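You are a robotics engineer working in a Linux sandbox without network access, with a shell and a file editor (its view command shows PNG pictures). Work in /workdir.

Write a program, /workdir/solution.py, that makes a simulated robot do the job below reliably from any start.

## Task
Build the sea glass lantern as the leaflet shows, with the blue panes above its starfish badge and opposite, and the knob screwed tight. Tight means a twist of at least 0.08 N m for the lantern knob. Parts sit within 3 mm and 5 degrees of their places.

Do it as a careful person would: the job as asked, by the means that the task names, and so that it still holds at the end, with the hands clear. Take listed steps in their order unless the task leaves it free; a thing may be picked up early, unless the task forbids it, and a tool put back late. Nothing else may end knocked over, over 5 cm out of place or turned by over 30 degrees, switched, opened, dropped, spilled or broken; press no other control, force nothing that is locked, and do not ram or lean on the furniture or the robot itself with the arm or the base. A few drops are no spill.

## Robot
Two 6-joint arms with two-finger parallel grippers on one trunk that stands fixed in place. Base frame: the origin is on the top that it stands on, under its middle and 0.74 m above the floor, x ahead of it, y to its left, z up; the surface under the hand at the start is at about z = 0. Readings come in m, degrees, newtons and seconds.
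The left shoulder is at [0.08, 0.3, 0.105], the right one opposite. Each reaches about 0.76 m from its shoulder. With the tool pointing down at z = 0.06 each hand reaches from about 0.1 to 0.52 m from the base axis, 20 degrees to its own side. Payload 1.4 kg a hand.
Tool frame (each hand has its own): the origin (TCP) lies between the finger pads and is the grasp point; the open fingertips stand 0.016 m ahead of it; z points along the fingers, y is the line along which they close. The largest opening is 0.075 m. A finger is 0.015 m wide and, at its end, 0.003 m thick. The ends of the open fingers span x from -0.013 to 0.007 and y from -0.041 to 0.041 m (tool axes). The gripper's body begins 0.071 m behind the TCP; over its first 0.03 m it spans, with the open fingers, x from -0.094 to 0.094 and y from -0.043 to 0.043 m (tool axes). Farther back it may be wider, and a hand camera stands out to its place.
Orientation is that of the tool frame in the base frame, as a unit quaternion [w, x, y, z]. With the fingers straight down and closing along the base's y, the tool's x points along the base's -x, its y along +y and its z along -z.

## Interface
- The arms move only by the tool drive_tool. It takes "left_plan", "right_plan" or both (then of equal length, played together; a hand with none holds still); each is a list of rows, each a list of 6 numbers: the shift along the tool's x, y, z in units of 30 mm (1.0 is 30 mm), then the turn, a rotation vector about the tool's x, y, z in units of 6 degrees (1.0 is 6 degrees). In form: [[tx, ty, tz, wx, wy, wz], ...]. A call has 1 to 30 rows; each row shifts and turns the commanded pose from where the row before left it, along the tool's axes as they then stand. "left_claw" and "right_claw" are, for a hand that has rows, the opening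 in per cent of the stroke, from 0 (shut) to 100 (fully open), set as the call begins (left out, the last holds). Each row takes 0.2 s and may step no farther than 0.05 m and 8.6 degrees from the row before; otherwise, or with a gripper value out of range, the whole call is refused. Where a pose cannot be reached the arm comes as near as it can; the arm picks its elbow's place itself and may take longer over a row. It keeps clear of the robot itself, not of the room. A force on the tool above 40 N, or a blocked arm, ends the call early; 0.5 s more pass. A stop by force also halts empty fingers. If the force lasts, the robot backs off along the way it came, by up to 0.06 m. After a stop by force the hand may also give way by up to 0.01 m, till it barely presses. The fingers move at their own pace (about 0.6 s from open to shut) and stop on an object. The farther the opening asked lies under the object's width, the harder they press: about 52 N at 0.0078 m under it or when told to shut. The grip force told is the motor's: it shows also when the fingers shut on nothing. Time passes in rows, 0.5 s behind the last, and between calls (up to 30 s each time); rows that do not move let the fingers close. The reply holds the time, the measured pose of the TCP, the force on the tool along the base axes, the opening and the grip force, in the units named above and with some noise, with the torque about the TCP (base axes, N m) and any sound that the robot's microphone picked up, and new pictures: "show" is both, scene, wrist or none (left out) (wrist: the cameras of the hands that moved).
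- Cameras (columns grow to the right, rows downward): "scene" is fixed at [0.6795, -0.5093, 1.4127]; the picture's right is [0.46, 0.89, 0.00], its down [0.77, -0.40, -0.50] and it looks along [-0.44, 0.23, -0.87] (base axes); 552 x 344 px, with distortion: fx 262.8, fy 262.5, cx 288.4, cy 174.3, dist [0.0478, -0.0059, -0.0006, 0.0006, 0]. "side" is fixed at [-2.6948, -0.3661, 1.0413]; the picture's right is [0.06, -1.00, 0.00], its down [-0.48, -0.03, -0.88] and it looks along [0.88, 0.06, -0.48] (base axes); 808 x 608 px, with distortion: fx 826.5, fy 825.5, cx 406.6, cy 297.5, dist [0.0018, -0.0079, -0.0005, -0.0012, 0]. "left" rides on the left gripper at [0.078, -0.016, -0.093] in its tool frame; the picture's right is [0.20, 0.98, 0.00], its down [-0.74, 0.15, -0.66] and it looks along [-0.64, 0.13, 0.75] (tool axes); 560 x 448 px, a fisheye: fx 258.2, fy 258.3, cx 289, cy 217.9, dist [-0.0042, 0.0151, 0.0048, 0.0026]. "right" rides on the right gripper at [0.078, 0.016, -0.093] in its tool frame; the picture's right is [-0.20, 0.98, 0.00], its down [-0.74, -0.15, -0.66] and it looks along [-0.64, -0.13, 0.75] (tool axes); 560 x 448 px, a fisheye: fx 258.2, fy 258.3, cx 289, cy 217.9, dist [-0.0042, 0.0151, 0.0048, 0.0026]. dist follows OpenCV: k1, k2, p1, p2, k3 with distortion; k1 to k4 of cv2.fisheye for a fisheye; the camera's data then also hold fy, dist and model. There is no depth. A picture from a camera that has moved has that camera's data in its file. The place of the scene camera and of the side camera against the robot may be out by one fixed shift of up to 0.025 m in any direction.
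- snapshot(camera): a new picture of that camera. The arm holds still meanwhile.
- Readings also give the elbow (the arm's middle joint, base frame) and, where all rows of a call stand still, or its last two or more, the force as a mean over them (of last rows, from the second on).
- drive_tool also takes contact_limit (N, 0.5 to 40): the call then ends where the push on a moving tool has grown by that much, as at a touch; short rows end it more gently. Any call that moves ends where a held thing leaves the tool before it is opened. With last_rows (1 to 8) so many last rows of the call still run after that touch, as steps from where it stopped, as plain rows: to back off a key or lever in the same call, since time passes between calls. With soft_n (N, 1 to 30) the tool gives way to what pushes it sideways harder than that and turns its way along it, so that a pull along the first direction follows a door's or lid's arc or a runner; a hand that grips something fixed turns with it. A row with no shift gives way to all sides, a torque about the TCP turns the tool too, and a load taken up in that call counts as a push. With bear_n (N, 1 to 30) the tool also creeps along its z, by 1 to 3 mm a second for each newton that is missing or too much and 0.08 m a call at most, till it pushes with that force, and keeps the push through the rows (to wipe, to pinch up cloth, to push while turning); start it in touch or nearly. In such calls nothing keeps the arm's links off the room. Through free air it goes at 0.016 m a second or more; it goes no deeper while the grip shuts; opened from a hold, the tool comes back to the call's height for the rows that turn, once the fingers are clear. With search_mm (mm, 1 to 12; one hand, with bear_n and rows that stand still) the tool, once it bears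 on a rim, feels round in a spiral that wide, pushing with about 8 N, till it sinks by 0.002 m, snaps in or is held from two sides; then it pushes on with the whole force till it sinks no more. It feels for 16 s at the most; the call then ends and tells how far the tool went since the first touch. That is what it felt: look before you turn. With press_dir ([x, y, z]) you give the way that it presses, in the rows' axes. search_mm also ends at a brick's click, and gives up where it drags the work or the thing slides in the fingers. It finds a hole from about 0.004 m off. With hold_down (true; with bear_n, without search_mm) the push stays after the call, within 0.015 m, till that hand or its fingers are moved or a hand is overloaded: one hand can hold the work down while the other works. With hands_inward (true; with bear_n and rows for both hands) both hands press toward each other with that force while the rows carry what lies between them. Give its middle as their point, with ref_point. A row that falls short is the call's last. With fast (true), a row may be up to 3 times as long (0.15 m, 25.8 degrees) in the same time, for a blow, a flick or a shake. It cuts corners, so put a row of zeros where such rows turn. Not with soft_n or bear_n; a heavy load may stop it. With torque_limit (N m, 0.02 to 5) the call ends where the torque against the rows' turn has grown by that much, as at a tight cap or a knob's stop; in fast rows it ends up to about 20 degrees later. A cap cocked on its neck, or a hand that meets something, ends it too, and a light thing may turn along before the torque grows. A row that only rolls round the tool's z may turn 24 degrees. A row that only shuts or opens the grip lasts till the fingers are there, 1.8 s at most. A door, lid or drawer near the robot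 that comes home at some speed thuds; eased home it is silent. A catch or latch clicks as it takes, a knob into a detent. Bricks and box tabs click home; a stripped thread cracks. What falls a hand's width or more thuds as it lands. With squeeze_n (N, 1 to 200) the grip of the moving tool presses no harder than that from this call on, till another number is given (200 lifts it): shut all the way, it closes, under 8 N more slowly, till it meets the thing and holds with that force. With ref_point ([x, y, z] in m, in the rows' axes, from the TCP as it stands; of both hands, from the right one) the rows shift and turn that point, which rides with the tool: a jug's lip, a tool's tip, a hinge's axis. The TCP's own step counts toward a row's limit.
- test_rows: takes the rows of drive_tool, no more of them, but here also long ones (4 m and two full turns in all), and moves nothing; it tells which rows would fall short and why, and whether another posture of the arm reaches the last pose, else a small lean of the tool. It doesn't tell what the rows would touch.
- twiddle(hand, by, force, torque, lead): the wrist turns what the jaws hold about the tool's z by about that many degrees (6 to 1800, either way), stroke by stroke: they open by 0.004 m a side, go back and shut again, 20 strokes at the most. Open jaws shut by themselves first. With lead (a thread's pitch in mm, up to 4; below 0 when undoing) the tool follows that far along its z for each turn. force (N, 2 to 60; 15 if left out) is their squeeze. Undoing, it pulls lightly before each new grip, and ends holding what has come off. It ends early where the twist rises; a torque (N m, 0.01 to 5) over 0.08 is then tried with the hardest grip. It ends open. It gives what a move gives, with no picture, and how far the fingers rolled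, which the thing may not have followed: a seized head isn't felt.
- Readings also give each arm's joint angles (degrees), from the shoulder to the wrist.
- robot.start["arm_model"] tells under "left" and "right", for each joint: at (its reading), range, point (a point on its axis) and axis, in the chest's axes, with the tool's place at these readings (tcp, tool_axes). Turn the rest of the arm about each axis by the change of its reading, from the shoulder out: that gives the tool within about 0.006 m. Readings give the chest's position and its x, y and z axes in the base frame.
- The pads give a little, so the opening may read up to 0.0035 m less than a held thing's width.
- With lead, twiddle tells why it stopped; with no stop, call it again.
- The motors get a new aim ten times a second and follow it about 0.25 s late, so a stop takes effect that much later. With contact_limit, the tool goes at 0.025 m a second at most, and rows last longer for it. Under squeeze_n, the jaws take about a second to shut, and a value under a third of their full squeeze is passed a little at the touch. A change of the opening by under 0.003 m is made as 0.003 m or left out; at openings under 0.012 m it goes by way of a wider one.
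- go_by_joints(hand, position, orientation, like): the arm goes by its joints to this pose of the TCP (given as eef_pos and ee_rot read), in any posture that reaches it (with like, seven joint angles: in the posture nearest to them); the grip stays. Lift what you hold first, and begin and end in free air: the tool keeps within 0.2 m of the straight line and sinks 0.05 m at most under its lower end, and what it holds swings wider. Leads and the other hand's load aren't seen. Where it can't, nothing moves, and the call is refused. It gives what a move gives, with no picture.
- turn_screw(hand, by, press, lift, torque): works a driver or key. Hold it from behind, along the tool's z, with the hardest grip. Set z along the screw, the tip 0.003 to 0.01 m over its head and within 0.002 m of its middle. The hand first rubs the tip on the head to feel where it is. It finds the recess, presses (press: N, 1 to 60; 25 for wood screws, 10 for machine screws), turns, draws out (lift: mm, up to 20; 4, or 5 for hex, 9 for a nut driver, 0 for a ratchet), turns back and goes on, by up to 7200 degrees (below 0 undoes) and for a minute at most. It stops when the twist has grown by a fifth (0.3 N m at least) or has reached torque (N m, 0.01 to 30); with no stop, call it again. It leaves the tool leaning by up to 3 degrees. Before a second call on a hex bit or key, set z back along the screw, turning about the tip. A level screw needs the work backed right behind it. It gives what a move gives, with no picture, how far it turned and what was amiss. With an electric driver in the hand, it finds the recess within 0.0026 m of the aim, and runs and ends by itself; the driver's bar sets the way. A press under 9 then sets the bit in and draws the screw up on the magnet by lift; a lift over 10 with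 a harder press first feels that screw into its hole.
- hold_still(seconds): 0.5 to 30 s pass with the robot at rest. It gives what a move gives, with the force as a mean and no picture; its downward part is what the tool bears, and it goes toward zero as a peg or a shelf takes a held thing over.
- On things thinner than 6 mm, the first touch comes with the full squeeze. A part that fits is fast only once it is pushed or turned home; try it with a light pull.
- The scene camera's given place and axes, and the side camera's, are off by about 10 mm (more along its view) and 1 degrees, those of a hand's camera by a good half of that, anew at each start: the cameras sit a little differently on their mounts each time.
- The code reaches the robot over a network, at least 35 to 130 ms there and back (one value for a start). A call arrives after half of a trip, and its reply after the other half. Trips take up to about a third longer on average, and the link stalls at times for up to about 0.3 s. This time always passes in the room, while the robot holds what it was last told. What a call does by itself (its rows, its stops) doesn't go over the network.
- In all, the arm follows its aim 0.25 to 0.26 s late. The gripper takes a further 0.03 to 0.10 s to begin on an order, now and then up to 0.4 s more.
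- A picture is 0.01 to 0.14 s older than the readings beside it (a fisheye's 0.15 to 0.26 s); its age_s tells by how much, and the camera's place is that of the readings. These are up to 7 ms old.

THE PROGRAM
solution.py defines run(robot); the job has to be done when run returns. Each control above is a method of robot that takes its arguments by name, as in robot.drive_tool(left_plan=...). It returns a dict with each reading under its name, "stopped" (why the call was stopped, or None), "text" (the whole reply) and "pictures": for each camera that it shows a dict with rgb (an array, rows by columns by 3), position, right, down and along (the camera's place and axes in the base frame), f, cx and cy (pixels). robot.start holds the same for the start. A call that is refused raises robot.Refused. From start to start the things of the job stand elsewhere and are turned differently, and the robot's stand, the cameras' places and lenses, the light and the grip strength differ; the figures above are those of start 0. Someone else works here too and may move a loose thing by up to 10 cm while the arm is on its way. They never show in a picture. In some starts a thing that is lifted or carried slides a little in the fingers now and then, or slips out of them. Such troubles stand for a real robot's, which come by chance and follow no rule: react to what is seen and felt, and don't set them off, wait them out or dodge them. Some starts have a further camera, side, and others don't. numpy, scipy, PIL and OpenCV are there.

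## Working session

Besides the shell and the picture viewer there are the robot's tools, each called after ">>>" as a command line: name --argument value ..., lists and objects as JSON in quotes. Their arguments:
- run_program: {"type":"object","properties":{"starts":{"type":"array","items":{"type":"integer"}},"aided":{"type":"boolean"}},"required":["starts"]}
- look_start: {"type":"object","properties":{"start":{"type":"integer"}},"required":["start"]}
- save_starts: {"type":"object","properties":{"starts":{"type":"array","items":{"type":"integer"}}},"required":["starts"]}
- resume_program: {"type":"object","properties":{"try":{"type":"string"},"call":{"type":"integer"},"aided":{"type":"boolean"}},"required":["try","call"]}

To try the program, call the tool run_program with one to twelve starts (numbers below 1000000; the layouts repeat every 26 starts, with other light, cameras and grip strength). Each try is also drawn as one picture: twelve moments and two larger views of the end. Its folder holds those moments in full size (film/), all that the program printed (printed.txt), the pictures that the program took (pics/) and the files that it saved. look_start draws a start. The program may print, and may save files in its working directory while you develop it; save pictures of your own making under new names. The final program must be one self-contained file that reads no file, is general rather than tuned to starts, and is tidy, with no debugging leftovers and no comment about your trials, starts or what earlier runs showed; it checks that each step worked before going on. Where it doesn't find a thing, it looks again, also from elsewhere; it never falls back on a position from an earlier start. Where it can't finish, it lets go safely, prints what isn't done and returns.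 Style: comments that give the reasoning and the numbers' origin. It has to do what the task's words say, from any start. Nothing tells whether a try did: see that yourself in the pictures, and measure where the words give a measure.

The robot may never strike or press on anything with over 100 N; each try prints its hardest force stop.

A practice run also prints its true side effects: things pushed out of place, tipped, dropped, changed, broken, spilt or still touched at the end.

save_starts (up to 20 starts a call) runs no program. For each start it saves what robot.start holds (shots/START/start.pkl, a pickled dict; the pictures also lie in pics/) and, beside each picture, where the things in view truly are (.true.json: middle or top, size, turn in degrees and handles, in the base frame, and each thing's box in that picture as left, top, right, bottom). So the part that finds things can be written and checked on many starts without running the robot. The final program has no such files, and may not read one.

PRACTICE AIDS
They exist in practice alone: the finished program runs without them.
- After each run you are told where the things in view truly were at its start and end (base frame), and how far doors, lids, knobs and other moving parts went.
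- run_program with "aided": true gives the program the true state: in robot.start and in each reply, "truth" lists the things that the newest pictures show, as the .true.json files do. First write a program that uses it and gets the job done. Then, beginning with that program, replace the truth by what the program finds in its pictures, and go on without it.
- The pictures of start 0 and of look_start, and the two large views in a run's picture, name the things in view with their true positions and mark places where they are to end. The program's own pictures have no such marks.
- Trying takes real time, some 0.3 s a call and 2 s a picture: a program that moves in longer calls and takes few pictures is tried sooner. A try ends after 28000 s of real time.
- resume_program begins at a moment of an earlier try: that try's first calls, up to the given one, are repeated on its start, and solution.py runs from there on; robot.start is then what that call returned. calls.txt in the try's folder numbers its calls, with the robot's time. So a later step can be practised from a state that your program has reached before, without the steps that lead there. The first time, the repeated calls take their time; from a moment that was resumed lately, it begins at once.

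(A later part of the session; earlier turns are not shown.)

>>> run_program --starts '[2,10,14,15,17,19,20,21,23,24]' --aided true

```text
start 2: the program ran to its end; ended at 1097 s after 463 calls; force stops 0; side effects: none; picture: runs/028_start2/film.png
truly, at the start (base frame, m): lantern post middle [0.587, -0.454, 0.069], turned -45.0 degrees; lantern post middle [0.626, -0.414, 0.069], turned -45.0 degrees; lantern post middle [0.666, -0.375, 0.069], turned -45.0 degrees; lantern post middle [0.706, -0.335, 0.069], turned -45.0 degrees; blue mosaic pane middle [0.253, 0.117, 0.055], turned -45.0 degrees; green mosaic pane middle [0.134, -0.001, 0.055], turned -45.0 degrees; green mosaic pane middle [0.214, 0.078, 0.055], turned -45.0 degrees; blue mosaic pane middle [0.174, 0.038, 0.055], turned -45.0 degrees; battery candle middle [0.229, -0.136, 0.037], turned 149.0 degrees; lantern top frame middle [0.319, -0.004, 0.013], turned -45.0 degrees; lantern roof middle [0.576, -0.265, 0.039], turned -45.0 degrees; lantern knob middle [0.449, -0.337, 0.024], turned -103.0 degrees; lantern base middle [0.398, -0.175, 0.019], turned -45.0 degrees; lantern post board middle [0.578, -0.327, 0.012], turned -45.0 degrees; lantern pane board middle [0.246, 0.006, 0.011], turned -45.0 degrees; lantern leaflet middle [0.636, -0.037, 0.133], turned -48.0 degrees
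truly, at the end (base frame, m): lantern post middle [0.33, -0.174, 0.075], turned 45.0 degrees; lantern post middle [0.398, -0.242, 0.075], turned 45.0 degrees; lantern post middle [0.398, -0.107, 0.075], turned 45.0 degrees; lantern post middle [0.466, -0.175, 0.075], turned 45.0 degrees; blue mosaic pane middle [0.364, -0.208, 0.079], turned 134.0 degrees; green mosaic pane middle [0.432, -0.209, 0.079], turned -136.0 degrees; green mosaic pane middle [0.365, -0.14, 0.079], turned -136.0 degrees; blue mosaic pane middle [0.433, -0.141, 0.079], turned 134.0 degrees; battery candle middle [0.397, -0.174, 0.065], turned 119.0 degrees; lantern top frame middle [0.398, -0.175, 0.132], turned -46.0 degrees; lantern roof middle [0.398, -0.175, 0.159], turned -47.0 degrees; lantern knob middle [0.398, -0.175, 0.197], turned -80.0 degrees; lantern base middle [0.398, -0.175, 0.019], turned -45.0 degrees; lantern pane board middle [0.246, 0.006, 0.011], turned -45.0 degrees; lantern leaflet middle [0.636, -0.037, 0.133], turned -48.0 degrees; lantern post board middle [0.579, -0.327, 0.012], turned -45.0 degrees

start 10: the program ran to its end; ended at 866 s after 344 calls; force stops 0; side effects: none; picture: runs/028_start10/film.png
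truly, at the start (base frame, m): lantern post middle [0.587, -0.454, 0.069], turned -45.0 degrees; lantern post middle [0.626, -0.414, 0.069], turned -45.0 degrees; lantern post middle [0.666, -0.375, 0.069], turned -45.0 degrees; lantern post middle [0.706, -0.335, 0.069], turned -45.0 degrees; blue mosaic pane middle [0.253, 0.117, 0.055], turned -45.0 degrees; green mosaic pane middle [0.134, -0.001, 0.055], turned -45.0 degrees; green mosaic pane middle [0.214, 0.078, 0.055], turned -45.0 degrees; blue mosaic pane middle [0.174, 0.038, 0.055], turned -45.0 degrees; brass candle holder middle [0.209, -0.063, 0.019], turned -45.0 degrees; battery candle middle [0.26, -0.115, 0.037], turned -45.0 degrees; lantern top frame middle [0.303, -0.006, 0.013], turned 132.0 degrees; lantern roof middle [0.576, -0.265, 0.039], turned -45.0 degrees; lantern knob middle [0.407, -0.398, 0.016], turned -76.0 degrees; lantern base middle [0.398, -0.175, 0.019], turned -45.0 degrees; lantern post board middle [0.578, -0.327, 0.012], turned -45.0 degrees; lantern pane board middle [0.246, 0.006, 0.011], turned -45.0 degrees
truly, at the end (base frame, m): lantern post middle [0.33, -0.175, 0.075], turned 45.0 degrees; lantern post middle [0.398, -0.243, 0.075], turned 45.0 degrees; lantern post middle [0.398, -0.107, 0.075], turned 45.0 degrees; lantern post middle [0.466, -0.175, 0.075], turned 45.0 degrees; blue mosaic pane middle [0.364, -0.208, 0.079], turned 136.0 degrees; green mosaic pane middle [0.432, -0.208, 0.079], turned -135.0 degrees; green mosaic pane middle [0.364, -0.141, 0.079], turned -135.0 degrees; blue mosaic pane middle [0.432, -0.14, 0.079], turned 135.0 degrees; brass candle holder middle [0.397, -0.174, 0.043], turned -46.0 degrees; battery candle middle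 [0.396, -0.174, 0.065], turned -76.0 degrees; lantern top frame middle [0.399, -0.174, 0.132], turned 135.0 degrees; lantern roof middle [0.398, -0.174, 0.159], turned -45.0 degrees; lantern knob middle [0.407, -0.398, 0.016], turned -76.0 degrees; lantern base middle [0.398, -0.175, 0.019], turned -45.0 degrees; lantern pane board middle [0.246, 0.006, 0.011], turned -45.0 degrees; lantern post board middle [0.579, -0.327, 0.012], turned -45.0 degrees
Stopped: knob: the hand finds no way to take the knob to its place. Not done: fit 1 x knob, tighten the knob

start 14: the program ran to its end; ended at 1205 s after 519 calls; force stops 0; side effects: none; picture: runs/028_start14/film.png
truly, at the start (base frame, m): lantern post middle [0.587, -0.454, 0.069], turned -45.0 degrees; lantern post middle [0.626, -0.414, 0.069], turned -45.0 degrees; lantern post middle [0.666, -0.375, 0.069], turned -45.0 degrees; lantern post middle [0.706, -0.335, 0.069], turned -45.0 degrees; blue mosaic pane middle [0.253, 0.117, 0.055], turned -45.0 degrees; green mosaic pane middle [0.134, -0.001, 0.055], turned -45.0 degrees; green mosaic pane middle [0.214, 0.078, 0.055], turned -45.0 degrees; blue mosaic pane middle [0.174, 0.038, 0.055], turned -45.0 degrees; brass candle holder middle [0.209, -0.063, 0.019], turned -45.0 degrees; battery candle middle [0.269, -0.102, 0.037], turned 126.0 degrees; lantern top frame middle [0.319, -0.004, 0.013], turned -45.0 degrees; lantern roof middle [0.602, -0.264, 0.039], turned -134.0 degrees; lantern knob middle [0.46, -0.366, 0.024], turned 141.0 degrees; lantern base middle [0.398, -0.175, 0.019], turned -45.0 degrees; lantern post board middle [0.578, -0.327, 0.012], turned -45.0 degrees; lantern pane board middle [0.246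, 0.006, 0.011], turned -45.0 degrees
truly, at the end (base frame, m): lantern post middle [0.33, -0.174, 0.075], turned 46.0 degrees; lantern post middle [0.398, -0.242, 0.075], turned 45.0 degrees; lantern post middle [0.398, -0.107, 0.075], turned 45.0 degrees; lantern post middle [0.466, -0.175, 0.075], turned 45.0 degrees; blue mosaic pane middle [0.364, -0.208, 0.079], turned 134.0 degrees; green mosaic pane middle [0.432, -0.209, 0.079], turned -136.0 degrees; green mosaic pane middle [0.364, -0.14, 0.079], turned -136.0 degrees; blue mosaic pane middle [0.433, -0.141, 0.079], turned 134.0 degrees; brass candle holder middle [0.397, -0.174, 0.043], turned -51.0 degrees; battery candle middle [0.397, -0.174, 0.065], turned 63.0 degrees; lantern top frame middle [0.398, -0.175, 0.132], turned -46.0 degrees; lantern roof middle [0.398, -0.175, 0.159], turned -137.0 degrees; lantern knob middle [0.398, -0.175, 0.197], turned 163.0 degrees; lantern base middle [0.398, -0.175, 0.019], turned -45.0 degrees; lantern pane board middle [0.246, 0.006, 0.011], turned -45.0 degrees; lantern post board middle [0.579, -0.327, 0.012], turned -45.0 degrees

start 15: the program ran to its end; ended at 1056 s after 461 calls; force stops 0; side effects: none; picture: runs/028_start15/film.png
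truly, at the start (base frame, m): lantern post middle [0.587, -0.454, 0.069], turned -45.0 degrees; lantern post middle [0.626, -0.414, 0.069], turned -45.0 degrees; lantern post middle [0.666, -0.375, 0.069], turned -45.0 degrees; lantern post middle [0.706, -0.335, 0.069], turned -45.0 degrees; blue mosaic pane middle [0.253, 0.117, 0.055], turned -45.0 degrees; green mosaic pane middle [0.134, -0.001, 0.055], turned -45.0 degrees; green mosaic pane middle [0.214, 0.078, 0.055], turned -45.0 degrees; blue mosaic pane middle [0.174, 0.038, 0.055], turned -45.0 degrees; brass candle holder middle [0.209, -0.063, 0.019], turned -45.0 degrees; battery candle middle [0.26, -0.095, 0.037], turned -50.0 degrees; lantern top frame middle [0.319, -0.004, 0.013], turned -45.0 degrees; lantern roof middle [0.576, -0.265, 0.039], turned -45.0 degrees; lantern knob middle [0.474, -0.325, 0.024], turned -123.0 degrees; lantern base middle [0.398, -0.175, 0.019], turned -45.0 degrees; lantern post board middle [0.578, -0.327, 0.012], turned -45.0 degrees; lantern pane board middle [0.246, 0.006, 0.011], turned -45.0 degrees
truly, at the end (base frame, m): lantern post middle [0.33, -0.174, 0.075], turned 45.0 degrees; lantern post middle [0.398, -0.242, 0.075], turned 45.0 degrees; lantern post middle [0.398, -0.107, 0.075], turned 45.0 degrees; lantern post middle [0.466, -0.175, 0.075], turned 45.0 degrees; blue mosaic pane middle [0.364, -0.208, 0.079], turned 134.0 degrees; green mosaic pane middle [0.432, -0.209, 0.079], turned -136.0 degrees; green mosaic pane middle [0.365, -0.14, 0.079], turned -136.0 degrees; blue mosaic pane middle [0.432, -0.141, 0.079], turned 134.0 degrees; battery candle middle [0.397, -0.174, 0.065], turned -170.0 degrees; lantern top frame middle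 [0.398, -0.175, 0.132], turned -46.0 degrees; lantern roof middle [0.398, -0.175, 0.159], turned -47.0 degrees; lantern knob middle [0.398, -0.175, 0.197], turned -116.0 degrees; lantern base middle [0.398, -0.175, 0.019], turned -45.0 degrees; lantern pane board middle [0.246, 0.006, 0.011], turned -45.0 degrees; lantern post board middle [0.579, -0.327, 0.012], turned -45.0 degrees; lantern leaflet middle [0.612, 0.004, 0.133], turned -45.0 degrees

start 17: the program ran to its end; ended at 1078 s after 455 calls; force stops 0; side effects: none; picture: runs/028_start17/film.png
truly, at the start (base frame, m): lantern post middle [0.587, -0.454, 0.069], turned -45.0 degrees; lantern post middle [0.626, -0.414, 0.069], turned -45.0 degrees; lantern post middle [0.666, -0.375, 0.069], turned -45.0 degrees; lantern post middle [0.706, -0.335, 0.069], turned -45.0 degrees; blue mosaic pane middle [0.253, 0.117, 0.055], turned -45.0 degrees; green mosaic pane middle [0.134, -0.001, 0.055], turned -45.0 degrees; green mosaic pane middle [0.214, 0.078, 0.055], turned -45.0 degrees; blue mosaic pane middle [0.174, 0.038, 0.055], turned -45.0 degrees; brass candle holder middle [0.209, -0.063, 0.019], turned -45.0 degrees; battery candle middle [0.26, -0.115, 0.037], turned -45.0 degrees; lantern top frame middle [0.337, -0.013, 0.013], turned -49.0 degrees; lantern roof middle [0.6, -0.283, 0.039], turned -41.0 degrees; lantern knob middle [0.445, -0.319, 0.024], turned -20.0 degrees; lantern base middle [0.398, -0.175, 0.019], turned -45.0 degrees; lantern post board middle [0.578, -0.327, 0.012], turned -45.0 degrees; lantern pane board middle [0.246, 0.006, 0.011], turned -45.0 degrees
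truly, at the end (base frame, m): lantern post middle [0.33, -0.174, 0.075], turned 45.0 degrees; lantern post middle [0.398, -0.242, 0.075], turned 45.0 degrees; lantern post middle [0.398, -0.107, 0.075], turned 45.0 degrees; lantern post middle [0.466, -0.175, 0.075], turned 45.0 degrees; blue mosaic pane middle [0.364, -0.208, 0.079], turned 134.0 degrees; green mosaic pane middle [0.432, -0.209, 0.079], turned -136.0 degrees; green mosaic pane middle [0.365, -0.14, 0.079], turned -136.0 degrees; blue mosaic pane middle [0.433, -0.141, 0.079], turned 134.0 degrees; battery candle middle [0.398, -0.174, 0.065], turned -75.0 degrees; lantern top frame middle [0.398, -0.175, 0.132], turned -46.0 degrees; lantern roof middle [0.398, -0.175, 0.159], turned -47.0 degrees; lantern knob middle [0.398, -0.175, 0.197], turned -25.0 degrees; lantern base middle [0.398, -0.175, 0.019], turned -45.0 degrees; lantern pane board middle [0.246, 0.005, 0.011], turned -45.0 degrees; lantern leaflet middle [0.543, 0.055, 0.133], turned -42.0 degrees; lantern post board middle [0.579, -0.326, 0.012], turned -45.0 degrees

start 19: the program ran to its end; ended at 1237 s after 516 calls; force stops 0; side effects: none; picture: runs/028_start19/film.png
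truly, at the start (base frame, m): lantern post middle [0.587, -0.454, 0.069], turned -45.0 degrees; lantern post middle [0.626, -0.414, 0.069], turned -45.0 degrees; lantern post middle [0.666, -0.375, 0.069], turned -45.0 degrees; lantern post middle [0.706, -0.335, 0.069], turned -45.0 degrees; blue mosaic pane middle [0.253, 0.117, 0.055], turned -45.0 degrees; green mosaic pane middle [0.134, -0.001, 0.055], turned -45.0 degrees; green mosaic pane middle [0.214, 0.078, 0.055], turned -45.0 degrees; blue mosaic pane middle [0.174, 0.038, 0.055], turned -45.0 degrees; brass candle holder middle [0.261, -0.094, 0.019], turned -131.0 degrees; battery candle middle [0.185, -0.172, 0.019], turned -43.0 degrees; lantern top frame middle [0.329, 0.013, 0.013], turned 133.0 degrees; lantern roof middle [0.516, -0.307, 0.039], turned 136.0 degrees; lantern knob middle [0.394, -0.408, 0.016], turned -12.0 degrees; lantern base middle [0.398, -0.175, 0.019], turned -45.0 degrees; lantern post board middle [0.578, -0.327, 0.012], turned -45.0 degrees; lantern pane board middle [0.246, 0.006, 0.011], turned -45.0 degrees
truly, at the end (base frame, m): lantern post middle [0.33, -0.174, 0.075], turned 45.0 degrees; lantern post middle [0.398, -0.242, 0.075], turned 45.0 degrees; lantern post middle [0.398, -0.107, 0.075], turned 45.0 degrees; lantern post middle [0.466, -0.175, 0.075], turned 45.0 degrees; blue mosaic pane middle [0.364, -0.208, 0.079], turned 134.0 degrees; green mosaic pane middle [0.432, -0.209, 0.079], turned -136.0 degrees; green mosaic pane middle [0.365, -0.14, 0.079], turned -136.0 degrees; blue mosaic pane middle [0.432, -0.141, 0.079], turned 134.0 degrees; brass candle holder middle [0.398, -0.174, 0.043], turned -165.0 degrees; battery candle middle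 [0.398, -0.174, 0.065], turned 174.0 degrees; lantern top frame middle [0.398, -0.175, 0.132], turned -46.0 degrees; lantern roof middle [0.398, -0.175, 0.159], turned 133.0 degrees; lantern knob middle [0.398, -0.175, 0.197], turned -140.0 degrees; lantern base middle [0.398, -0.175, 0.019], turned -45.0 degrees; lantern pane board middle [0.247, 0.006, 0.011], turned -45.0 degrees; lantern leaflet middle [0.65, -0.028, 0.133], turned -46.0 degrees

start 20: the program ran to its end; ended at 688 s after 292 calls; force stops 0; side effects: none; picture: runs/028_start20/film.png
truly, at the start (base frame, m): lantern post middle [0.604, -0.468, 0.069], turned -44.0 degrees; lantern post middle [0.642, -0.427, 0.069], turned -44.0 degrees; lantern post middle [0.681, -0.387, 0.069], turned -44.0 degrees; lantern post middle [0.72, -0.346, 0.069], turned -44.0 degrees; blue mosaic pane middle [0.253, 0.117, 0.055], turned -45.0 degrees; green mosaic pane middle [0.134, -0.001, 0.055], turned -45.0 degrees; green mosaic pane middle [0.214, 0.078, 0.055], turned -45.0 degrees; blue mosaic pane middle [0.174, 0.038, 0.055], turned -45.0 degrees; brass candle holder middle [0.209, -0.063, 0.019], turned -45.0 degrees; battery candle middle [0.272, -0.108, 0.037], turned 58.0 degrees; lantern top frame middle [0.319, -0.004, 0.013], turned -45.0 degrees; lantern roof middle [0.583, -0.268, 0.039], turned 71.0 degrees; lantern knob middle [0.494, -0.406, 0.024], turned -14.0 degrees; lantern pane board middle [0.246, 0.006, 0.011], turned -45.0 degrees; lantern leaflet middle [0.605, 0.002, 0.133], turned -46.0 degrees
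truly, at the end (base frame, m): lantern post middle [0.33, -0.174, 0.075], turned 45.0 degrees; lantern post middle [0.398, -0.243, 0.075], turned 45.0 degrees; lantern post middle [0.398, -0.107, 0.075], turned 45.0 degrees; lantern post middle [0.466, -0.175, 0.075], turned 45.0 degrees; blue mosaic pane middle [0.253, 0.117, 0.055], turned -45.0 degrees; green mosaic pane middle [0.134, -0.001, 0.055], turned -45.0 degrees; green mosaic pane middle [0.214, 0.078, 0.055], turned -45.0 degrees; blue mosaic pane middle [0.192, -0.18, 0.006], turned -120.0 degrees; brass candle holder middle [0.397, -0.174, 0.043], turned -93.0 degrees; battery candle middle [0.398, -0.174, 0.065], turned -54.0 degrees; lantern top frame middle [0.319, -0.004, 0.013], turned -45.0 degrees; lantern roof middle [0.583, -0.268, 0.039], turned 71.0 degrees; lantern knob middle [0.495, -0.406, 0.024], turned -14.0 degrees; lantern base middle [0.398, -0.175, 0.019], turned -45.0 degrees; lantern pane board middle [0.246, 0.006, 0.011], turned -45.0 degrees; lantern post board middle [0.593, -0.341, 0.012], turned -44.0 degrees
Stopped: blue pane: the hand finds no way to take the blue pane to its place. Not done: fit 2 x blue pane, fit 2 x green pane, fit 1 x top frame, fit 1 x roof, fit 1 x knob, tighten the knob

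start 21: the program ran to its end; ended at 1140 s after 506 calls; force stops 0; side effects: none; picture: runs/028_start21/film.png
truly, at the start (base frame, m): lantern post middle [0.605, -0.464, 0.069], turned -38.0 degrees; lantern post middle [0.64, -0.42, 0.069], turned -38.0 degrees; lantern post middle [0.675, -0.376, 0.069], turned -38.0 degrees; lantern post middle [0.709, -0.332, 0.069], turned -38.0 degrees; blue mosaic pane middle [0.253, 0.117, 0.055], turned -45.0 degrees; green mosaic pane middle [0.134, -0.001, 0.055], turned -45.0 degrees; green mosaic pane middle [0.214, 0.078, 0.055], turned -45.0 degrees; blue mosaic pane middle [0.174, 0.038, 0.055], turned -45.0 degrees; brass candle holder middle [0.209, -0.063, 0.019], turned -45.0 degrees; battery candle middle [0.254, -0.128, 0.037], turned -100.0 degrees; lantern top frame middle [0.319, -0.004, 0.013], turned -45.0 degrees; lantern roof middle [0.573, -0.278, 0.039], turned -38.0 degrees; lantern knob middle [0.463, -0.34, 0.024], turned 176.0 degrees; lantern base middle [0.398, -0.175, 0.019], turned -45.0 degrees; lantern post board middle [0.582, -0.339, 0.012], turned -38.0 degrees; lantern pane board middle [0.246, 0.006, 0.011], turned -45.0 degrees
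truly, at the end (base frame, m): lantern post middle [0.33, -0.174, 0.075], turned 45.0 degrees; lantern post middle [0.398, -0.243, 0.075], turned 45.0 degrees; lantern post middle [0.398, -0.107, 0.075], turned 45.0 degrees; lantern post middle [0.466, -0.175, 0.075], turned 45.0 degrees; blue mosaic pane middle [0.364, -0.208, 0.079], turned 134.0 degrees; green mosaic pane middle [0.432, -0.209, 0.079], turned -136.0 degrees; green mosaic pane middle [0.365, -0.14, 0.079], turned -136.0 degrees; blue mosaic pane middle [0.433, -0.141, 0.079], turned 134.0 degrees; brass candle holder middle [0.398, -0.175, 0.043], turned -45.0 degrees; battery candle middle [0.397, -0.176, 0.065], turned -2.0 degrees; lantern top frame middle [0.398, -0.175, 0.132], turned -46.0 degrees; lantern roof middle [0.398, -0.175, 0.159], turned -47.0 degrees; lantern knob middle [0.398, -0.175, 0.197], turned -156.0 degrees; lantern base middle [0.398, -0.175, 0.019], turned -45.0 degrees; lantern pane board middle [0.247, 0.007, 0.011], turned -45.0 degrees; lantern leaflet middle [0.654, -0.029, 0.133], turned -46.0 degrees

start 23: the program ran to its end; ended at 1092 s after 463 calls; force stops 0; side effects: none; picture: runs/028_start23/film.png
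truly, at the start (base frame, m): lantern post middle [0.587, -0.454, 0.069], turned -45.0 degrees; lantern post middle [0.626, -0.414, 0.069], turned -45.0 degrees; lantern post middle [0.666, -0.375, 0.069], turned -45.0 degrees; lantern post middle [0.706, -0.335, 0.069], turned -45.0 degrees; blue mosaic pane middle [0.253, 0.117, 0.055], turned -45.0 degrees; green mosaic pane middle [0.134, -0.001, 0.055], turned -45.0 degrees; green mosaic pane middle [0.214, 0.078, 0.055], turned -45.0 degrees; blue mosaic pane middle [0.174, 0.038, 0.055], turned -45.0 degrees; battery candle middle [0.256, -0.126, 0.037], turned 164.0 degrees; lantern top frame middle [0.319, -0.004, 0.013], turned -45.0 degrees; lantern roof middle [0.576, -0.265, 0.039], turned -45.0 degrees; lantern knob middle [0.455, -0.337, 0.024], turned -7.0 degrees; lantern base middle [0.398, -0.175, 0.019], turned -45.0 degrees; lantern post board middle [0.578, -0.327, 0.012], turned -45.0 degrees; lantern pane board middle [0.246, 0.006, 0.011], turned -45.0 degrees; lantern leaflet middle [0.619, -0.012, 0.133], turned -43.0 degrees
truly, at the end (base frame, m): lantern post middle [0.33, -0.174, 0.075], turned 45.0 degrees; lantern post middle [0.398, -0.243, 0.075], turned 45.0 degrees; lantern post middle [0.398, -0.107, 0.075], turned 45.0 degrees; lantern post middle [0.466, -0.175, 0.075], turned 45.0 degrees; blue mosaic pane middle [0.364, -0.208, 0.079], turned 134.0 degrees; green mosaic pane middle [0.432, -0.209, 0.079], turned -136.0 degrees; green mosaic pane middle [0.365, -0.14, 0.079], turned -136.0 degrees; blue mosaic pane middle [0.433, -0.141, 0.079], turned 134.0 degrees; battery candle middle [0.397, -0.175, 0.065], turned 81.0 degrees; lantern top frame middle [0.398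, -0.175, 0.132], turned -46.0 degrees; lantern roof middle [0.398, -0.175, 0.159], turned -47.0 degrees; lantern knob middle [0.398, -0.175, 0.197], turned 15.0 degrees; lantern base middle [0.398, -0.175, 0.019], turned -45.0 degrees; lantern pane board middle [0.247, 0.006, 0.011], turned -45.0 degrees; lantern leaflet middle [0.619, -0.012, 0.133], turned -43.0 degrees; lantern post board middle [0.579, -0.326, 0.012], turned -45.0 degrees

start 24: the program ran to its end; ended at 1113 s after 477 calls; force stops 0; side effects: none; picture: runs/028_start24/film.png
truly, at the start (base frame, m): lantern post middle [0.593, -0.46, 0.069], turned -44.0 degrees; lantern post middle [0.632, -0.42, 0.069], turned -44.0 degrees; lantern post middle [0.671, -0.38, 0.069], turned -44.0 degrees; lantern post middle [0.71, -0.339, 0.069], turned -44.0 degrees; blue mosaic pane middle [0.254, 0.114, 0.055], turned -46.0 degrees; green mosaic pane middle [0.133, -0.003, 0.055], turned -46.0 degrees; green mosaic pane middle [0.214, 0.075, 0.055], turned -46.0 degrees; blue mosaic pane middle [0.173, 0.036, 0.055], turned -46.0 degrees; brass candle holder middle [0.206, -0.066, 0.019], turned -46.0 degrees; battery candle middle [0.235, -0.143, 0.037], turned -92.0 degrees; lantern top frame middle [0.317, -0.008, 0.013], turned -46.0 degrees; lantern roof middle [0.609, -0.292, 0.039], turned 129.0 degrees; lantern knob middle [0.464, -0.359, 0.024], turned 164.0 degrees; lantern base middle [0.398, -0.175, 0.019], turned -45.0 degrees; lantern post board middle [0.582, -0.333, 0.012], turned -44.0 degrees; nautilus plaque middle [0.37, -0.203, -0.147], turned -45.0 degrees
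truly, at the end (base frame, m): lantern post middle [0.33, -0.174, 0.075], turned 45.0 degrees; lantern post middle [0.398, -0.242, 0.075], turned 45.0 degrees; lantern post middle [0.398, -0.107, 0.075], turned 45.0 degrees; lantern post middle [0.466, -0.175, 0.075], turned 45.0 degrees; blue mosaic pane middle [0.364, -0.208, 0.079], turned 134.0 degrees; green mosaic pane middle [0.432, -0.209, 0.079], turned -136.0 degrees; green mosaic pane middle [0.365, -0.14, 0.079], turned -136.0 degrees; blue mosaic pane middle [0.433, -0.141, 0.079], turned 134.0 degrees; brass candle holder middle [0.398, -0.174, 0.043], turned -80.0 degrees; battery candle middle [0.397, -0.173, 0.065], turned 156.0 degrees; lantern top frame middle [0.398, -0.175, 0.132], turned -46.0 degrees; lantern roof middle [0.398, -0.175, 0.159], turned 133.0 degrees; lantern knob middle [0.398, -0.175, 0.197], turned -165.0 degrees; lantern base middle [0.398, -0.175, 0.019], turned -45.0 degrees; lantern pane board middle [0.246, 0.003, 0.011], turned -47.0 degrees; lantern post board middle [0.583, -0.333, 0.012], turned -44.0 degrees
```

```bash
cd /workdir; python sum.py 28; for d in runs/028_*; do echo $d; grep -E "INJECT|inspected|TRUTH.*pane|down -1|down [0-9]* " $d/log.txt | grep -A4 INJECT | grep -v "^--" | grep -v "down 70" | awk '/INJECT/{printf "\n inj %s lg %.3f",$2,$5} /ST down/{printf " | down %s: %s %s %s",$3,$4,$5,$6} /inspected/{printf " | insp %s %s %s %s",$3,$4,$5,$6} /TRUTH/{printf " T %s",substr($0,20,60)}' ; echo; done 2>&1 | cut -c1-200 | head -70; grep -h "last look" runs/028_*/log.txt | cut -c1-330 | head -8
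```

```text
2(L2) t1097:  hol can pos pos pos pos pan pan pan pan fra roo knox3 DONE strokes 22 last 0.07/2.7 0.09/2.4 0.21/2.2 0.57/2.0
10(L10) t866:  hol can posx2 pos pos pos pan pan pan pan fra roo kno [#265 hand finds no way to take knob to its place] [#276 hand finds no way to take knob to its place] [#287 hand finds no way to take knob to its place] [#298 hand finds no way to take knob to its place] [#309 hand finds no way to take knob to its place] [#320 hand finds no way to take knob to its place] [#331 hand finds no way to take knob to its place] [#342 hand finds no way to take knob to its place] GAVE UP knob: the hand finds no way to take the knob to its 
14(L14) t1205:  holx2 can pos posx2 pos pos pan [#162 it does not sit in its place] {blue pane moved 18.6 tilt 8} [#172 hand finds no way to take blue pane to its place] pan pan pan fra roo knox2 DONE strokes 22 last 0.06/2.5 0.1/2.1 0.21/1.8 0.27/1.7
15(L15) t1056:  hol can pos posx2 pos pos pan pan pan pan fra roo kno DONE strokes 22 last 0.08/2.8 0.08/2.5 0.23/2.2 0.31/2.1
17(L17) t1078:  hol can pos pos pos pos pan pan pan pan fra roo knox3 DONE strokes 22 last 0.07/2.4 0.06/2.0 0.31/1.8 0.31/1.8
19(L19) t1237:  hol can(rest)x2 pos pos pos pos pan pan pan [#212 it does not sit in its place] pan fra roo kno(rest)x3 DONE strokes 22 last 0.06/2.4 0.04/2.2 0.46/2.0 0.41/2.1
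20(L20) t688:  hol [#28 candle holder slipped out of fingers] {candle holder moved 73.8 tilt 12} can posx2 pos posx6 [#162 post does not go in] pos pan [#204 blue pane slipped out of fingers] {blue pane moved 266.2 tilt 96} [#230 hand finds no way to take blue pane to its place] [#240 hand finds no way to take blue pane to its place] [#250 hand finds no way to take blue pane to its place] [#260 hand finds no way to take blue pane to its place] [#270 hand finds no way to take blue pane to its place] [#280 hand finds no way to take blue pane to its place] [#290 hand finds no way to take blue pane to its place] GAVE UP blue pane: the hand finds no way to take the blue pa
21(L21) t1140:  hol can posx6 pos pos pos pan pan pan pan fra roo [#276 roof slipped out of fingers] {roof moved 117.9 tilt 2} kno DONE strokes 23 last 0.04/2.6 0.05/2.4 0.2/2.1 0.34/2.0
23(L23) t1092:  hol can pos pos pos pos pan pan pan pan [#212 it does not sit in its place] fra roo kno DONE strokes 22 last 0.08/2.5 0.05/2.3 0.3/2.1 0.36/2.0
24(L24) t1113:  hol [#19 candle holder is not where it was] {candle holder moved 30.8 tilt 1} can posx5 pos posx2 pos pan pan pan pan fra roo kno DONE strokes 22 last 0.06/2.3 0.06/2.0 0.22/1.8 0.64/1.8
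runs/028_start10

 inj 1.8 lg 0.020 | down 19: [ 0.3 0.6 T c pane', 0.079, 0)] | insp [ 0. -0.1 -0.
 inj -1.8 lg 0.000 | down -1: [ 0.1 0.3 T c pane', 0.079, 0)] | insp [-0.2 -0.1 -0.2] [-0.1
 inj 1.8 lg 0.000 | down -1: [-0.3 0.5 -0.3] T ic pane', 0.079, 0)] | insp [-0.2 0.1 -0.6] [
 inj -1.8 lg 0.000 | down -1: [ 0. 0. T ic pane', 0.079, 0)] | insp [ 0. -0.1 -0.4]
runs/028_start14

 inj -1.8 lg 0.020 | down 19: [-0.5 1.2 19.8] T c pane', 0.099, 0)] | insp [-0. 0. 0.] [
 inj -1.8 lg 0.000 | down -1: [0.2 0.8 1.1] T c pane', 0.079, 0)] | insp [-0.1 0. -0.6] [-0.4
 inj -1.8 lg 0.000 | down -1: [ 0.6 0.7 T ic pane', 0.079, 0)] | insp [ 0. -0. -0.5]
 inj 1.8 lg 0.000 | down -1: [-0.5 0.1 -1.1] T ic pane', 0.079, 0)] | insp [-0. -0.1 -0.5] [-0.1
runs/028_start15

 inj 1.8 lg 0.000 | down -1: [0.8 1.2 1. T c pane', 0.079, 0)] | insp [ 0. -0. -0.1]
 inj -1.8 lg 0.000 | down -1: [ 0.5 -0.3 T c pane', 0.079, 0)] | insp [-0. -0.1 -0.9] [-0.1
 inj -1.8 lg 0.000 | down -1: [ 0.9 1.1 T ic pane', 0.079, 0)] | insp [-0. -0.1 -0.4] [-0.1
 inj 1.8 lg 0.000 | down -1: [ 0.6 -0.1 T ic pane', 0.079, 0)] | insp [ 0.1 -0.1 -0.3]
runs/028_start17

 inj -1.8 lg 0.010 | down 9: [-0.3 0.6 8.8] | insp [-0.1 -0.2 -0.3] [-0.1
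 inj -1.8 lg 0.000 | down -1: [ 4. -0. | insp [-0.1 -0.1 -0.2] [-0.1
 inj -1.8 lg 0.000 | down -1: [ 0.8 1.6 | insp [ 0. -0.1 -0.5]
 inj 1.8 lg 0.000 | down -1: [ 0.9 0.4 | insp [ 0.1 -0.2 -0.3] | down -1: [1.9 0.6 1.
runs/028_start19

 inj -1.8 lg 0.020 | down 19: [-0.6 1. 20.3] T c pane', 0.079, 0)] | insp [-0.1 -0. -0.2] [-0.1
 inj 1.8 lg 0.010 | down 9: [ 4.4 -0.1 T c pane', 0.079, 0)] | insp [-0.1 -0.1 -0.5] [-0.3
 inj 1.8 lg 0.000 | down -1: [-1.3 1.5 6.5] T ic pane', 0.086, 1)] | insp [ 0.2 -1.2 7.1]
 inj 1.8 lg 0.000 | down -1: [-0.3 0.5 0.6] T ic pane', 0.079, 0)] | insp [ 0. -0.2 -0.5]
runs/028_start2

 inj 1.8 lg 0.020 | down 19: [-0.3 0.2 18. T c pane', 0.079, 0)] | insp [ 0.1 -0.2 -0.5]
 inj -1.8 lg 0.020 | down 19: [-2.2 0.9 17.9] T c pane', 0.079, 0)] | insp [-0.1 -0.1 -0.6] [-0.3
 inj -1.8 lg 0.000 | down -1: [-0.1 1.8 -0.8] T ic pane', 0.079, 0)] | insp [-0.1 -0. -0.6] [-0.
 inj 1.8 lg 0.000 | down -1: [-0.7 -1. 5.6] T ic pane', 0.079, 0)] | insp [ 0. -0.1 -0.3]
runs/028_start20

runs/028_start21

 inj -1.8 lg 0.030 | down 29: [-0.7 -0.2 26.6] T c pane', 0.079, 0)] | insp [-0. -0.2 -0.5] [
 inj -1.8 lg 0.020 | down 19: [ 0.1 -0.2 T c pane', 0.079, 0)] | insp [-0.1 -0.2 -0.7] [-0.1
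 inj -1.8 lg 0.000 | down -1: [0.5 1.5 0. T ic pane', 0.079, 0)] | insp [-0. 0.1 -0.5] [0.1
 inj -1.8 lg 0.000 | down -1: [-0.2 0.6 -1.3] T ic pane', 0.079, 0)] | insp [ 0. -0.1 -0.5]
runs/028_start23

 inj -1.8 lg 0.020 | down 19: [-0.5 1. 18.6] T c pane', 0.079, 0)] | insp [-0.1 -0.2 -0.2] [-0.1
 inj 1.8 lg 0.020 | down 19: [ 0.3 0.1 T c pane', 0.079, 0)] | insp [-0.1 -0.1 -0.6] [-0.3
 inj -1.8 lg 0.000 | down -1: [-0.2 0.8 -0.5] T ic pane', 0.079, 0)] | insp [-0.1 0. -0.7] [
 inj 1.8 lg 0.000 | down -1: [-0.3 -1.1 6.3] T ic pane', 0.086, 1)] | insp [-2.2 2.7 3.5] [
runs/028_start24

 inj -1.8 lg 0.030 | down 29: [-0.9 0.4 26.9] T c pane', 0.079, 0)] | insp [-0. -0.2 -0.4] [-0.
 inj -1.8 lg 0.000 | down -1: [ 0.3 -0.6 T c pane', 0.079, 0), ('nautilus plaque', -0.147, 0)] | insp [-0.3 -0.2 -0.5] [0.2
 inj -1.8 lg 0.000 | down -1: [ 0.5 1.2 T ic pane', 0.079, 0)] | insp [-0. -0. -0.5] [-0.1
 inj -1.8 lg 0.000 | down -1: [-0.4 -0. 0.2] T ic pane', 0.079, 0)] | insp [-0.1 -0.1 -0.3] [-0.1
last look holder 0 0.00 0.9 0.2; candle 0 0.00 0.7 0.6; post 0 0.00 0.3 0.9; post 22 0.87 0.2 0.3; post 0 0.00 0.2 0.5; post 25 0.85 0.4 0.1; pane 0 0.00 0.9 0.6; pane 0 0.00 0.7 0.8; pane 0 0.00 0.6 0.1; pane 0 0.00 0.6 0.3; frame 8 0.82 1.0 0.3; roof 47 0.85 0.4 1.8; knob 53 0.87 5.5 2.0;
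last look holder 0 0.00 0.9 0.2; candle 0 0.00 0.7 0.6; post 20 0.78 0.3 0.9; post 0 0.00 0.2 0.3; post 36 0.81 0.2 0.5; post 22 0.93 0.4 0.1; pane 0 0.00 0.9 0.6; pane 0 0.00 0.7 0.8; pane 0 0.00 0.6 0.1; pane 0 0.00 0.6 0.3; frame 10 0.84 1.0 0.3; roof 59 0.62 0.4 1.9; knob 47 0.97 5.5 2.1;
last look holder 0 0.00 0.9 0.4; candle 0 0.00 1.2 1.3; post 0 0.00 0.3 1.0; post 24 0.89 0.4 0.3; post 11 0.83 0.1 0.6; post 36 0.82 0.3 0.1; pane 0 0.00 0.5 0.6; pane 0 0.00 0.9 0.5; pane 0 0.00 0.5 0.3; pane 0 0.00 0.4 0.2; frame 8 0.75 0.6 0.1; roof 60 0.85 0.1 1.9; knob 47 0.88 5.3 0.6;
last look holder 0 0.00 0.9 0.4; candle 0 0.00 1.2 1.3; post 0 0.00 0.3 1.0; post 0 0.00 0.4 0.3; post 21 0.91 0.1 0.6; post 21 0.97 0.3 0.1; pane 0 0.00 0.5 0.6; pane 0 0.00 0.9 0.5; pane 0 0.00 0.5 0.3; pane 0 0.00 0.4 0.2; frame 8 0.57 0.6 0.1; roof 59 0.71 0.1 2.0; knob 47 0.91 5.3 0.5;
last look holder 0 0.00 1.2 2.5; candle 0 0.00 1.3 0.7; post 0 0.00 0.3 0.9; post 25 0.87 0.3 0.2; post 0 0.00 0.3 0.7; post 36 0.86 0.2 0.1; pane 0 0.00 0.6 0.7; pane 0 0.00 0.6 0.5; pane 0 0.00 0.6 0.3; pane 0 0.00 0.6 0.2; frame 8 0.80 1.1 0.4; roof 60 0.82 0.2 1.9; knob 48 0.85 5.5 2.2;
last look holder 0 0.00 1.2 2.5; candle 0 0.00 1.3 0.7; post 21 0.63 0.3 0.9; post 0 0.00 0.3 0.2; post 36 0.79 0.3 0.7; post 25 0.93 0.2 0.1; pane 0 0.00 0.6 0.7; pane 0 0.00 0.6 0.5; pane 0 0.00 0.6 0.3; pane 0 0.00 0.6 0.2; frame 10 0.69 0.9 0.5; roof 59 0.51 0.2 1.7; knob 51 0.93 5.5 2.2;
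last look holder 0 0.00 0.8 0.1; candle 0 0.00 1.2 0.4; post 0 0.00 0.3 0.8; post 21 0.89 0.2 0.6; post 21 0.92 0.2 0.3; post 36 0.99 0.4 0.3; pane 0 0.00 0.9 0.5; pane 0 0.00 0.6 0.5; pane 0 0.00 0.7 0.3; pane 0 0.00 0.5 0.3; frame 12 0.59 0.8 0.2; roof 63 0.88 0.5 1.7; knob 45 0.96 5.5 2.0;
last look holder 0 0.00 0.8 0.1; candle 0 0.00 1.2 0.4; post 0 0.00 0.3 0.8; post 0 0.00 0.2 0.6; post 21 0.94 0.2 0.3; post 21 0.94 0.4 0.3; pane 0 0.00 0.9 0.5; pane 0 0.00 0.6 0.5; pane 0 0.00 0.7 0.3; pane 0 0.00 0.5 0.3; frame 8 0.79 0.8 0.3; roof 60 0.83 0.5 1.8; knob 52 0.93 5.5 2.2;
```

```bash
cd /workdir && grep -n "===== blue" runs/028_start20/log.txt; awk '/===== blue/{p=1} p' runs/028_start20/log.txt | grep -v seed | cut -c1-200 | head -70
```

```text
511:===== blue pane
===== blue pane
choose blue pane cost 8.1 tilt 60 height 79 x -5 goal 1 [ 0.   -0.    1.    0.43 -0.15  0.03]
  #195 t440 rows 0 sync=1 F [ 0.  0. -2.] w 42.5/0 dq [ 0.   0.2  0.1 -0.6  0.4  0.4] 
  #196 t445 rows 21 right_c=29.3 F [3. 0. 0.] w 22.3/0 dq [ 0.5 -0.7  0.9 -1.1  0.7  1. ] 
   L72  board 0.54 pane 0.89 pane 0.89 pane 0.90(1.0) pane 0.99
  #197 t447 rows 6  F [ 0. -0.  2.] w 22.3/0 dq [ 0.4 -0.9  0.4 -0.5  0.5  0.6] 
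   L73  board 0.55 pane 1.00 pane 1.00 pane 0.86 pane 0.97
  #198 t449 rows 7  F [ 0. -1.  1.] w 22.3/0 dq [ 0.  -0.4  0.5 -0.5  0.2  0.2] 
grip miss [-0.02 -0.74 -0.81]
  #199 t451 rows 6 right_c=0 squeeze=40 F [-2. -2. -0.] w 3.2/33 dq [ 0.  -0.   0.1 -0.1  0.2  0.1] 
  #200 t453 rows 8  F [-0. -0. -2.] w 3.2/33 dq [ 0.1  0.2  0.  -0.3  0.5 -0.2] 
   L74  board 0.52 pane 0.96(1.4) pane 1.00 pane 0.90(1.0) pane 0.98
in hand [-0.79  0.04  0.04  0.05  0.35  0.06] opening 0.0032
  #201 t454 rows 0 sync=1 F [-0.  0. -4.] w 3.2/33 dq [ 0.1  0.2 -0.  -0.3  0.5 -0.2] 
  #202 t460 rows 30  F [-1.  1. -1.] w 0.0/41 dq [ 10.1 -33.5  14.6  -5.1 -48.4 -92.3] heard: thud | stopped in row 15 (right hand): the held thing left the tool; the commanded pose is now the measure
  #203 t460 rows 0 sync=1 F [ 0.  1. -1.] w 0.0/41 dq [ 0.  0. -0. -0. -0.  0.] 
  #204 t462 rows 0 hold=1 F [-0.  0. -0.] w 0.0/42 dq [ 0.  0. -0. -0. -0.  0.] 
TROUBLE the blue pane slipped out of the fingers
  #205 t463 rows 2 right_c=29.3 F [-0. -0. -0.] w 22.0/0 dq [ 0.  0. -0.  0. -0.  0.] 
  #206 t465 rows 7  F [ 0. -2. -3.] w 22.0/0 dq [ 0.2 -0.3  0.4 -0.7 -0.1 -0.2] 
  #207 t466 rows 0 sync=1 F [-0. -2. -4.] w 22.0/0 dq [ 0.1 -0.1  0.2 -0.6 -0.2 -0.2] 
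  #208 t469 rows 12  F [-2. -1. -1.] w 22.0/0 dq [ 0.5  0.1  0.2  0.1  0.7 -0. ] 
   L75  base 0.99 leafl 0.75 roof 0.98 frame 0.99 board 0.95 board 0.86 post 0.85(1.6) post 0.89 post 0.91 post 0.95 candl 0.95 knob 0.97 holde 0.86
  #209 t470 rows 0 sync=1 F [-2.  0. -2.] w 22.0/0 dq [ 0.2 -0.   0.3  0.   0.6 -0.1] 
  #210 t473 rows 12  F [3. 0. 2.] w 22.0/0 dq [ 0.   0.3 -0.4  0.7  0.7  0.5] 
   L76  base 0.86 leafl 0.74 roof 0.96 frame 0.95(1.5) board 0.67 pane 0.92 pane 0.95 pane 0.91 board 0.93 post 0.87 post 0.81 post 0.88 post 0.78 candl 0.97 knob 0.91 holde 0.83
  #211 t474 rows 0 sync=1 F [5. 0. 3.] w 22.0/0 dq [ 0.   0.2 -0.3  0.6  0.7  0.4] 
  #212 t477 rows 11  F [ 1. -0. -1.] w 22.0/0 dq [ 0.9 -0.3  0.5 -0.9 -0.1  0.2] 
   L77  base 0.71 leafl 0.34 roof 0.92(5.0) frame 0.18(2.3) pane 0.43(1.5) board 0.88 post 0.88 post 0.92 post 0.87 post 0.90 candl 0.86 holde 0.90
  #213 t478 rows 0 sync=1 F [-1. -0. -3.] w 22.0/0 dq [-0.2 -0.   0.1 -0.7 -0.5 -0. ] 
  #214 t479 rows 4  F [-1. -0. -0.] w 22.0/0 dq [ 1.1 -0.1  0.   0.2  0.8  1.3] 
   L78  base 1.00 leafl 0.96 roof 0.92(3.1) pane 0.98(1.4) board 0.96 post 0.89 post 0.89 post 0.90 post 0.90 candl 0.85 holde 0.92
  #215 t482 rows 0 sync=1 F [ 0. -0. -1.] w 22.0/0 dq [ 0.6 -0.1 -0.   0.2  0.7  1. ] 
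  #216 t485 rows 14  F [-0.  0.  1.] w 22.0/0 dq [ 0.3 -0.6  0.5 -0.4 -0.5 -0.1] 
   L79  base 0.80 leafl 0.79 roof 0.92(1.1) frame 1.00(3.4) board 0.96 board 0.91 post 0.83 post 0.90 post 0.84 post 0.91 candl 0.97 knob 1.00 holde 0.81
  #217 t486 rows 0 sync=1 F [-3.  1. -2.] w 22.0/0 dq [ 0.  -0.   0.1 -0.3 -0.5 -0.1] 
  #218 t489 rows 9  F [-2. -1. -2.] w 22.0/0 dq [-0.1 -0.6  0.9  0.1  0.2  0.5] 
   L80  base 0.83 leafl 0.86(1.3) roof 0.88 frame 0.96(1.3) board 0.64 pane 0.99 pane 0.88 pane 0.92 board 0.96 post 0.87 post 0.91 post 0.87 knob 1.00 holde 0.68
  #219 t490 rows 0 sync=1 F [-2. -1. -4.] w 22.0/0 dq [-0.  -0.3  0.5  0.1  0.2  0.5] 
  #220 t492 rows 9  F [1. 2. 2.] w 22.0/0 dq [ 0.   0.1 -0.1 -0.6  0.2  0.5] 
   L81  base 0.82 leafl 0.88 roof 0.97 frame 1.00 board 0.69 pane 0.95 pane 1.00 pane 0.99 board 0.82 post 0.93 post 0.95 post 0.88 post 0.91 candl 0.99 holde 0.84
  #221 t493 rows 0 sync=1 F [0. 1. 2.] w 22.0/0 dq [ 0.  -0.  -0.1 -0.5  0.2  0.5] 
  #222 t496 rows 9  F [-2. -2. -3.] w 22.0/0 dq [ 0.3 -0.4  0.2  0.8  0.6 -0.6] 
   L82  base 0.92 leafl 0.89 roof 0.98 frame 0.96(1.2) board 0.77 pane 1.00 pane 1.00 board 0.98 post 0.92 post 0.92 post 0.90 post 0.91 candl 0.86 knob 1.00 holde 0.99
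  #223 t497 rows 0 sync=1 F [-2. -3. -2.] w 22.0/0 dq [ 0.1 -0.2  0.   0.7  0.6 -0.5] 
  #224 t499 rows 9  F [-1. -0. -0.] w 22.0/0 dq [-0.4  0.1 -0.2  0.3 -0.6  0.3] 
   L83  base 0.87 leafl 0.75 roof 0.92 frame 1.00(1.1) board 0.73 board 0.96 post 0.93 post 0.86 post 0.83 post 0.86 candl 0.98 knob 0.99 holde 0.81
  #225 t500 rows 0 sync=1 F [3. 1. 2.] w 22.0/0 dq [-0.2  0.1 -0.   0.4 -0.7  0.3] 
  #226 t502 rows 8  F [-3.  0. -3.] w 22.0/0 dq [-0.4 -1.   1.6 -1.1 -0.4  0.1] 
   L84  base 0.87 leafl 0.78 roof 0.91 board 0.92 post 0.85 post 0.92 post 0.89 candl 0.98 knob 0.99 holde 0.88
  #227 t508 rows 0 sync=1 F [-4.  1. -4.] w 22.0/0 dq [-0.  -0.1  0.1 -0.5 -0.4  0.2] 
  #228 t512 rows 21  F [1. 2. 1.] w 22.0/0 dq [ 0.6  0.  -0.1 -0.3  0.5  1.3] 
   L85  base 0.88 leafl 0.47 frame 1.00(1.1) board 0.63 pane 0.94 pane 0.82 pane 0.85 post 0.92 post 0.92
  #229 t513 rows 0 sync=1 F [-0.  1.  1.] w 22.0/0 dq [ 0.3  0.  -0.1 -0.3  0.5  1. ] 
  #230 t518 rows 22  F [-0.  1.  1.] w 22.0/0 dq [-0.6  0.  -0.1 -0.5 -0.5 -1.2] 
   L86  base 0.72 leafl 0.59 roof 0.97 frame 1.00(2.6) board 0.75 pane 0.95 pane 0.99 pane 1.00 board 0.89 post 0.97 post 1.00 post 0.81 knob 0.91
refind blue pane moved 266.2 tilt 96
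TROUBLE the hand finds no way to take the blue pane to its place
  #231 t522 rows 2 right_c=29.3 F [-1.  0.  1.] w 22.0/0 dq [-0.7  0.1 -0.  -0.5 -0.5 -1.3] 
  #232 t524 rows 7  F [-0. -2. -2.] w 22.0/0 dq [-0.2 -0.2  0.4 -0.6 -0.4 -0.5] 
  #233 t525 rows 0 sync=1 F [-1. -2. -3.] w 22.0/0 dq [-0.1 -0.2  0.2 -0.6 -0.5 -0.4] 
  #234 t528 rows 10  F [-3. -1. -2.] w 22.0/0 dq [-0.1  0.4 -0.4  0.1  0.2  0.4] 
   L87  base 0.99 leafl 0.76 roof 0.98 frame 0.99 board 1.00 board 0.90 post 0.92 post 0.88 post 0.91 post 0.87 candl 0.91 knob 0.99 holde 0.86
  #235 t529 rows 0 sync=1 F [2. 1. 0.] w 22.0/0 dq [ 0.   0.3 -0.3  0.1  0.2  0.4] 
  #236 t532 rows 12  F [3. 0. 2.] w 22.0/0 dq [ 0.3  0.2 -0.1  0.4  0.6  0.8] 
   L88  base 0.83 leafl 0.72 roof 0.95 frame 0.96 board 0.66 pane 0.90 pane 0.95 pane 0.89 board 0.95 post 0.80 post 0.88 post 0.90 post 0.83 candl 1.00 holde 0.80 pane 0.88(1.3)
  #237 t533 rows 0 sync=1 F [2. 1. 1.] w 22.0/0 dq [ 0.2  0.2 -0.1  0.4  0.6  0.6] 
  #238 t538 rows 21  F [ 2. -0.  1.] w 22.0/0 dq [-0.1  0.  -0.3 -0.2 -0.6 -0.6] 
   L89  base 0.87 roof 0.98 frame 0.99(1.3) board 1.00 board 0.94 post 0.89 post 0.92 post 0.92 post 0.93 candl 0.94 knob 1.00 holde 0.91 pane 1.00
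  #239 t539 rows 0 sync=1 F [2. 2. 1.] w 22.0/0 dq [-0.2 -0.  -0.1 -0.3 -0.6 -0.6] 
```

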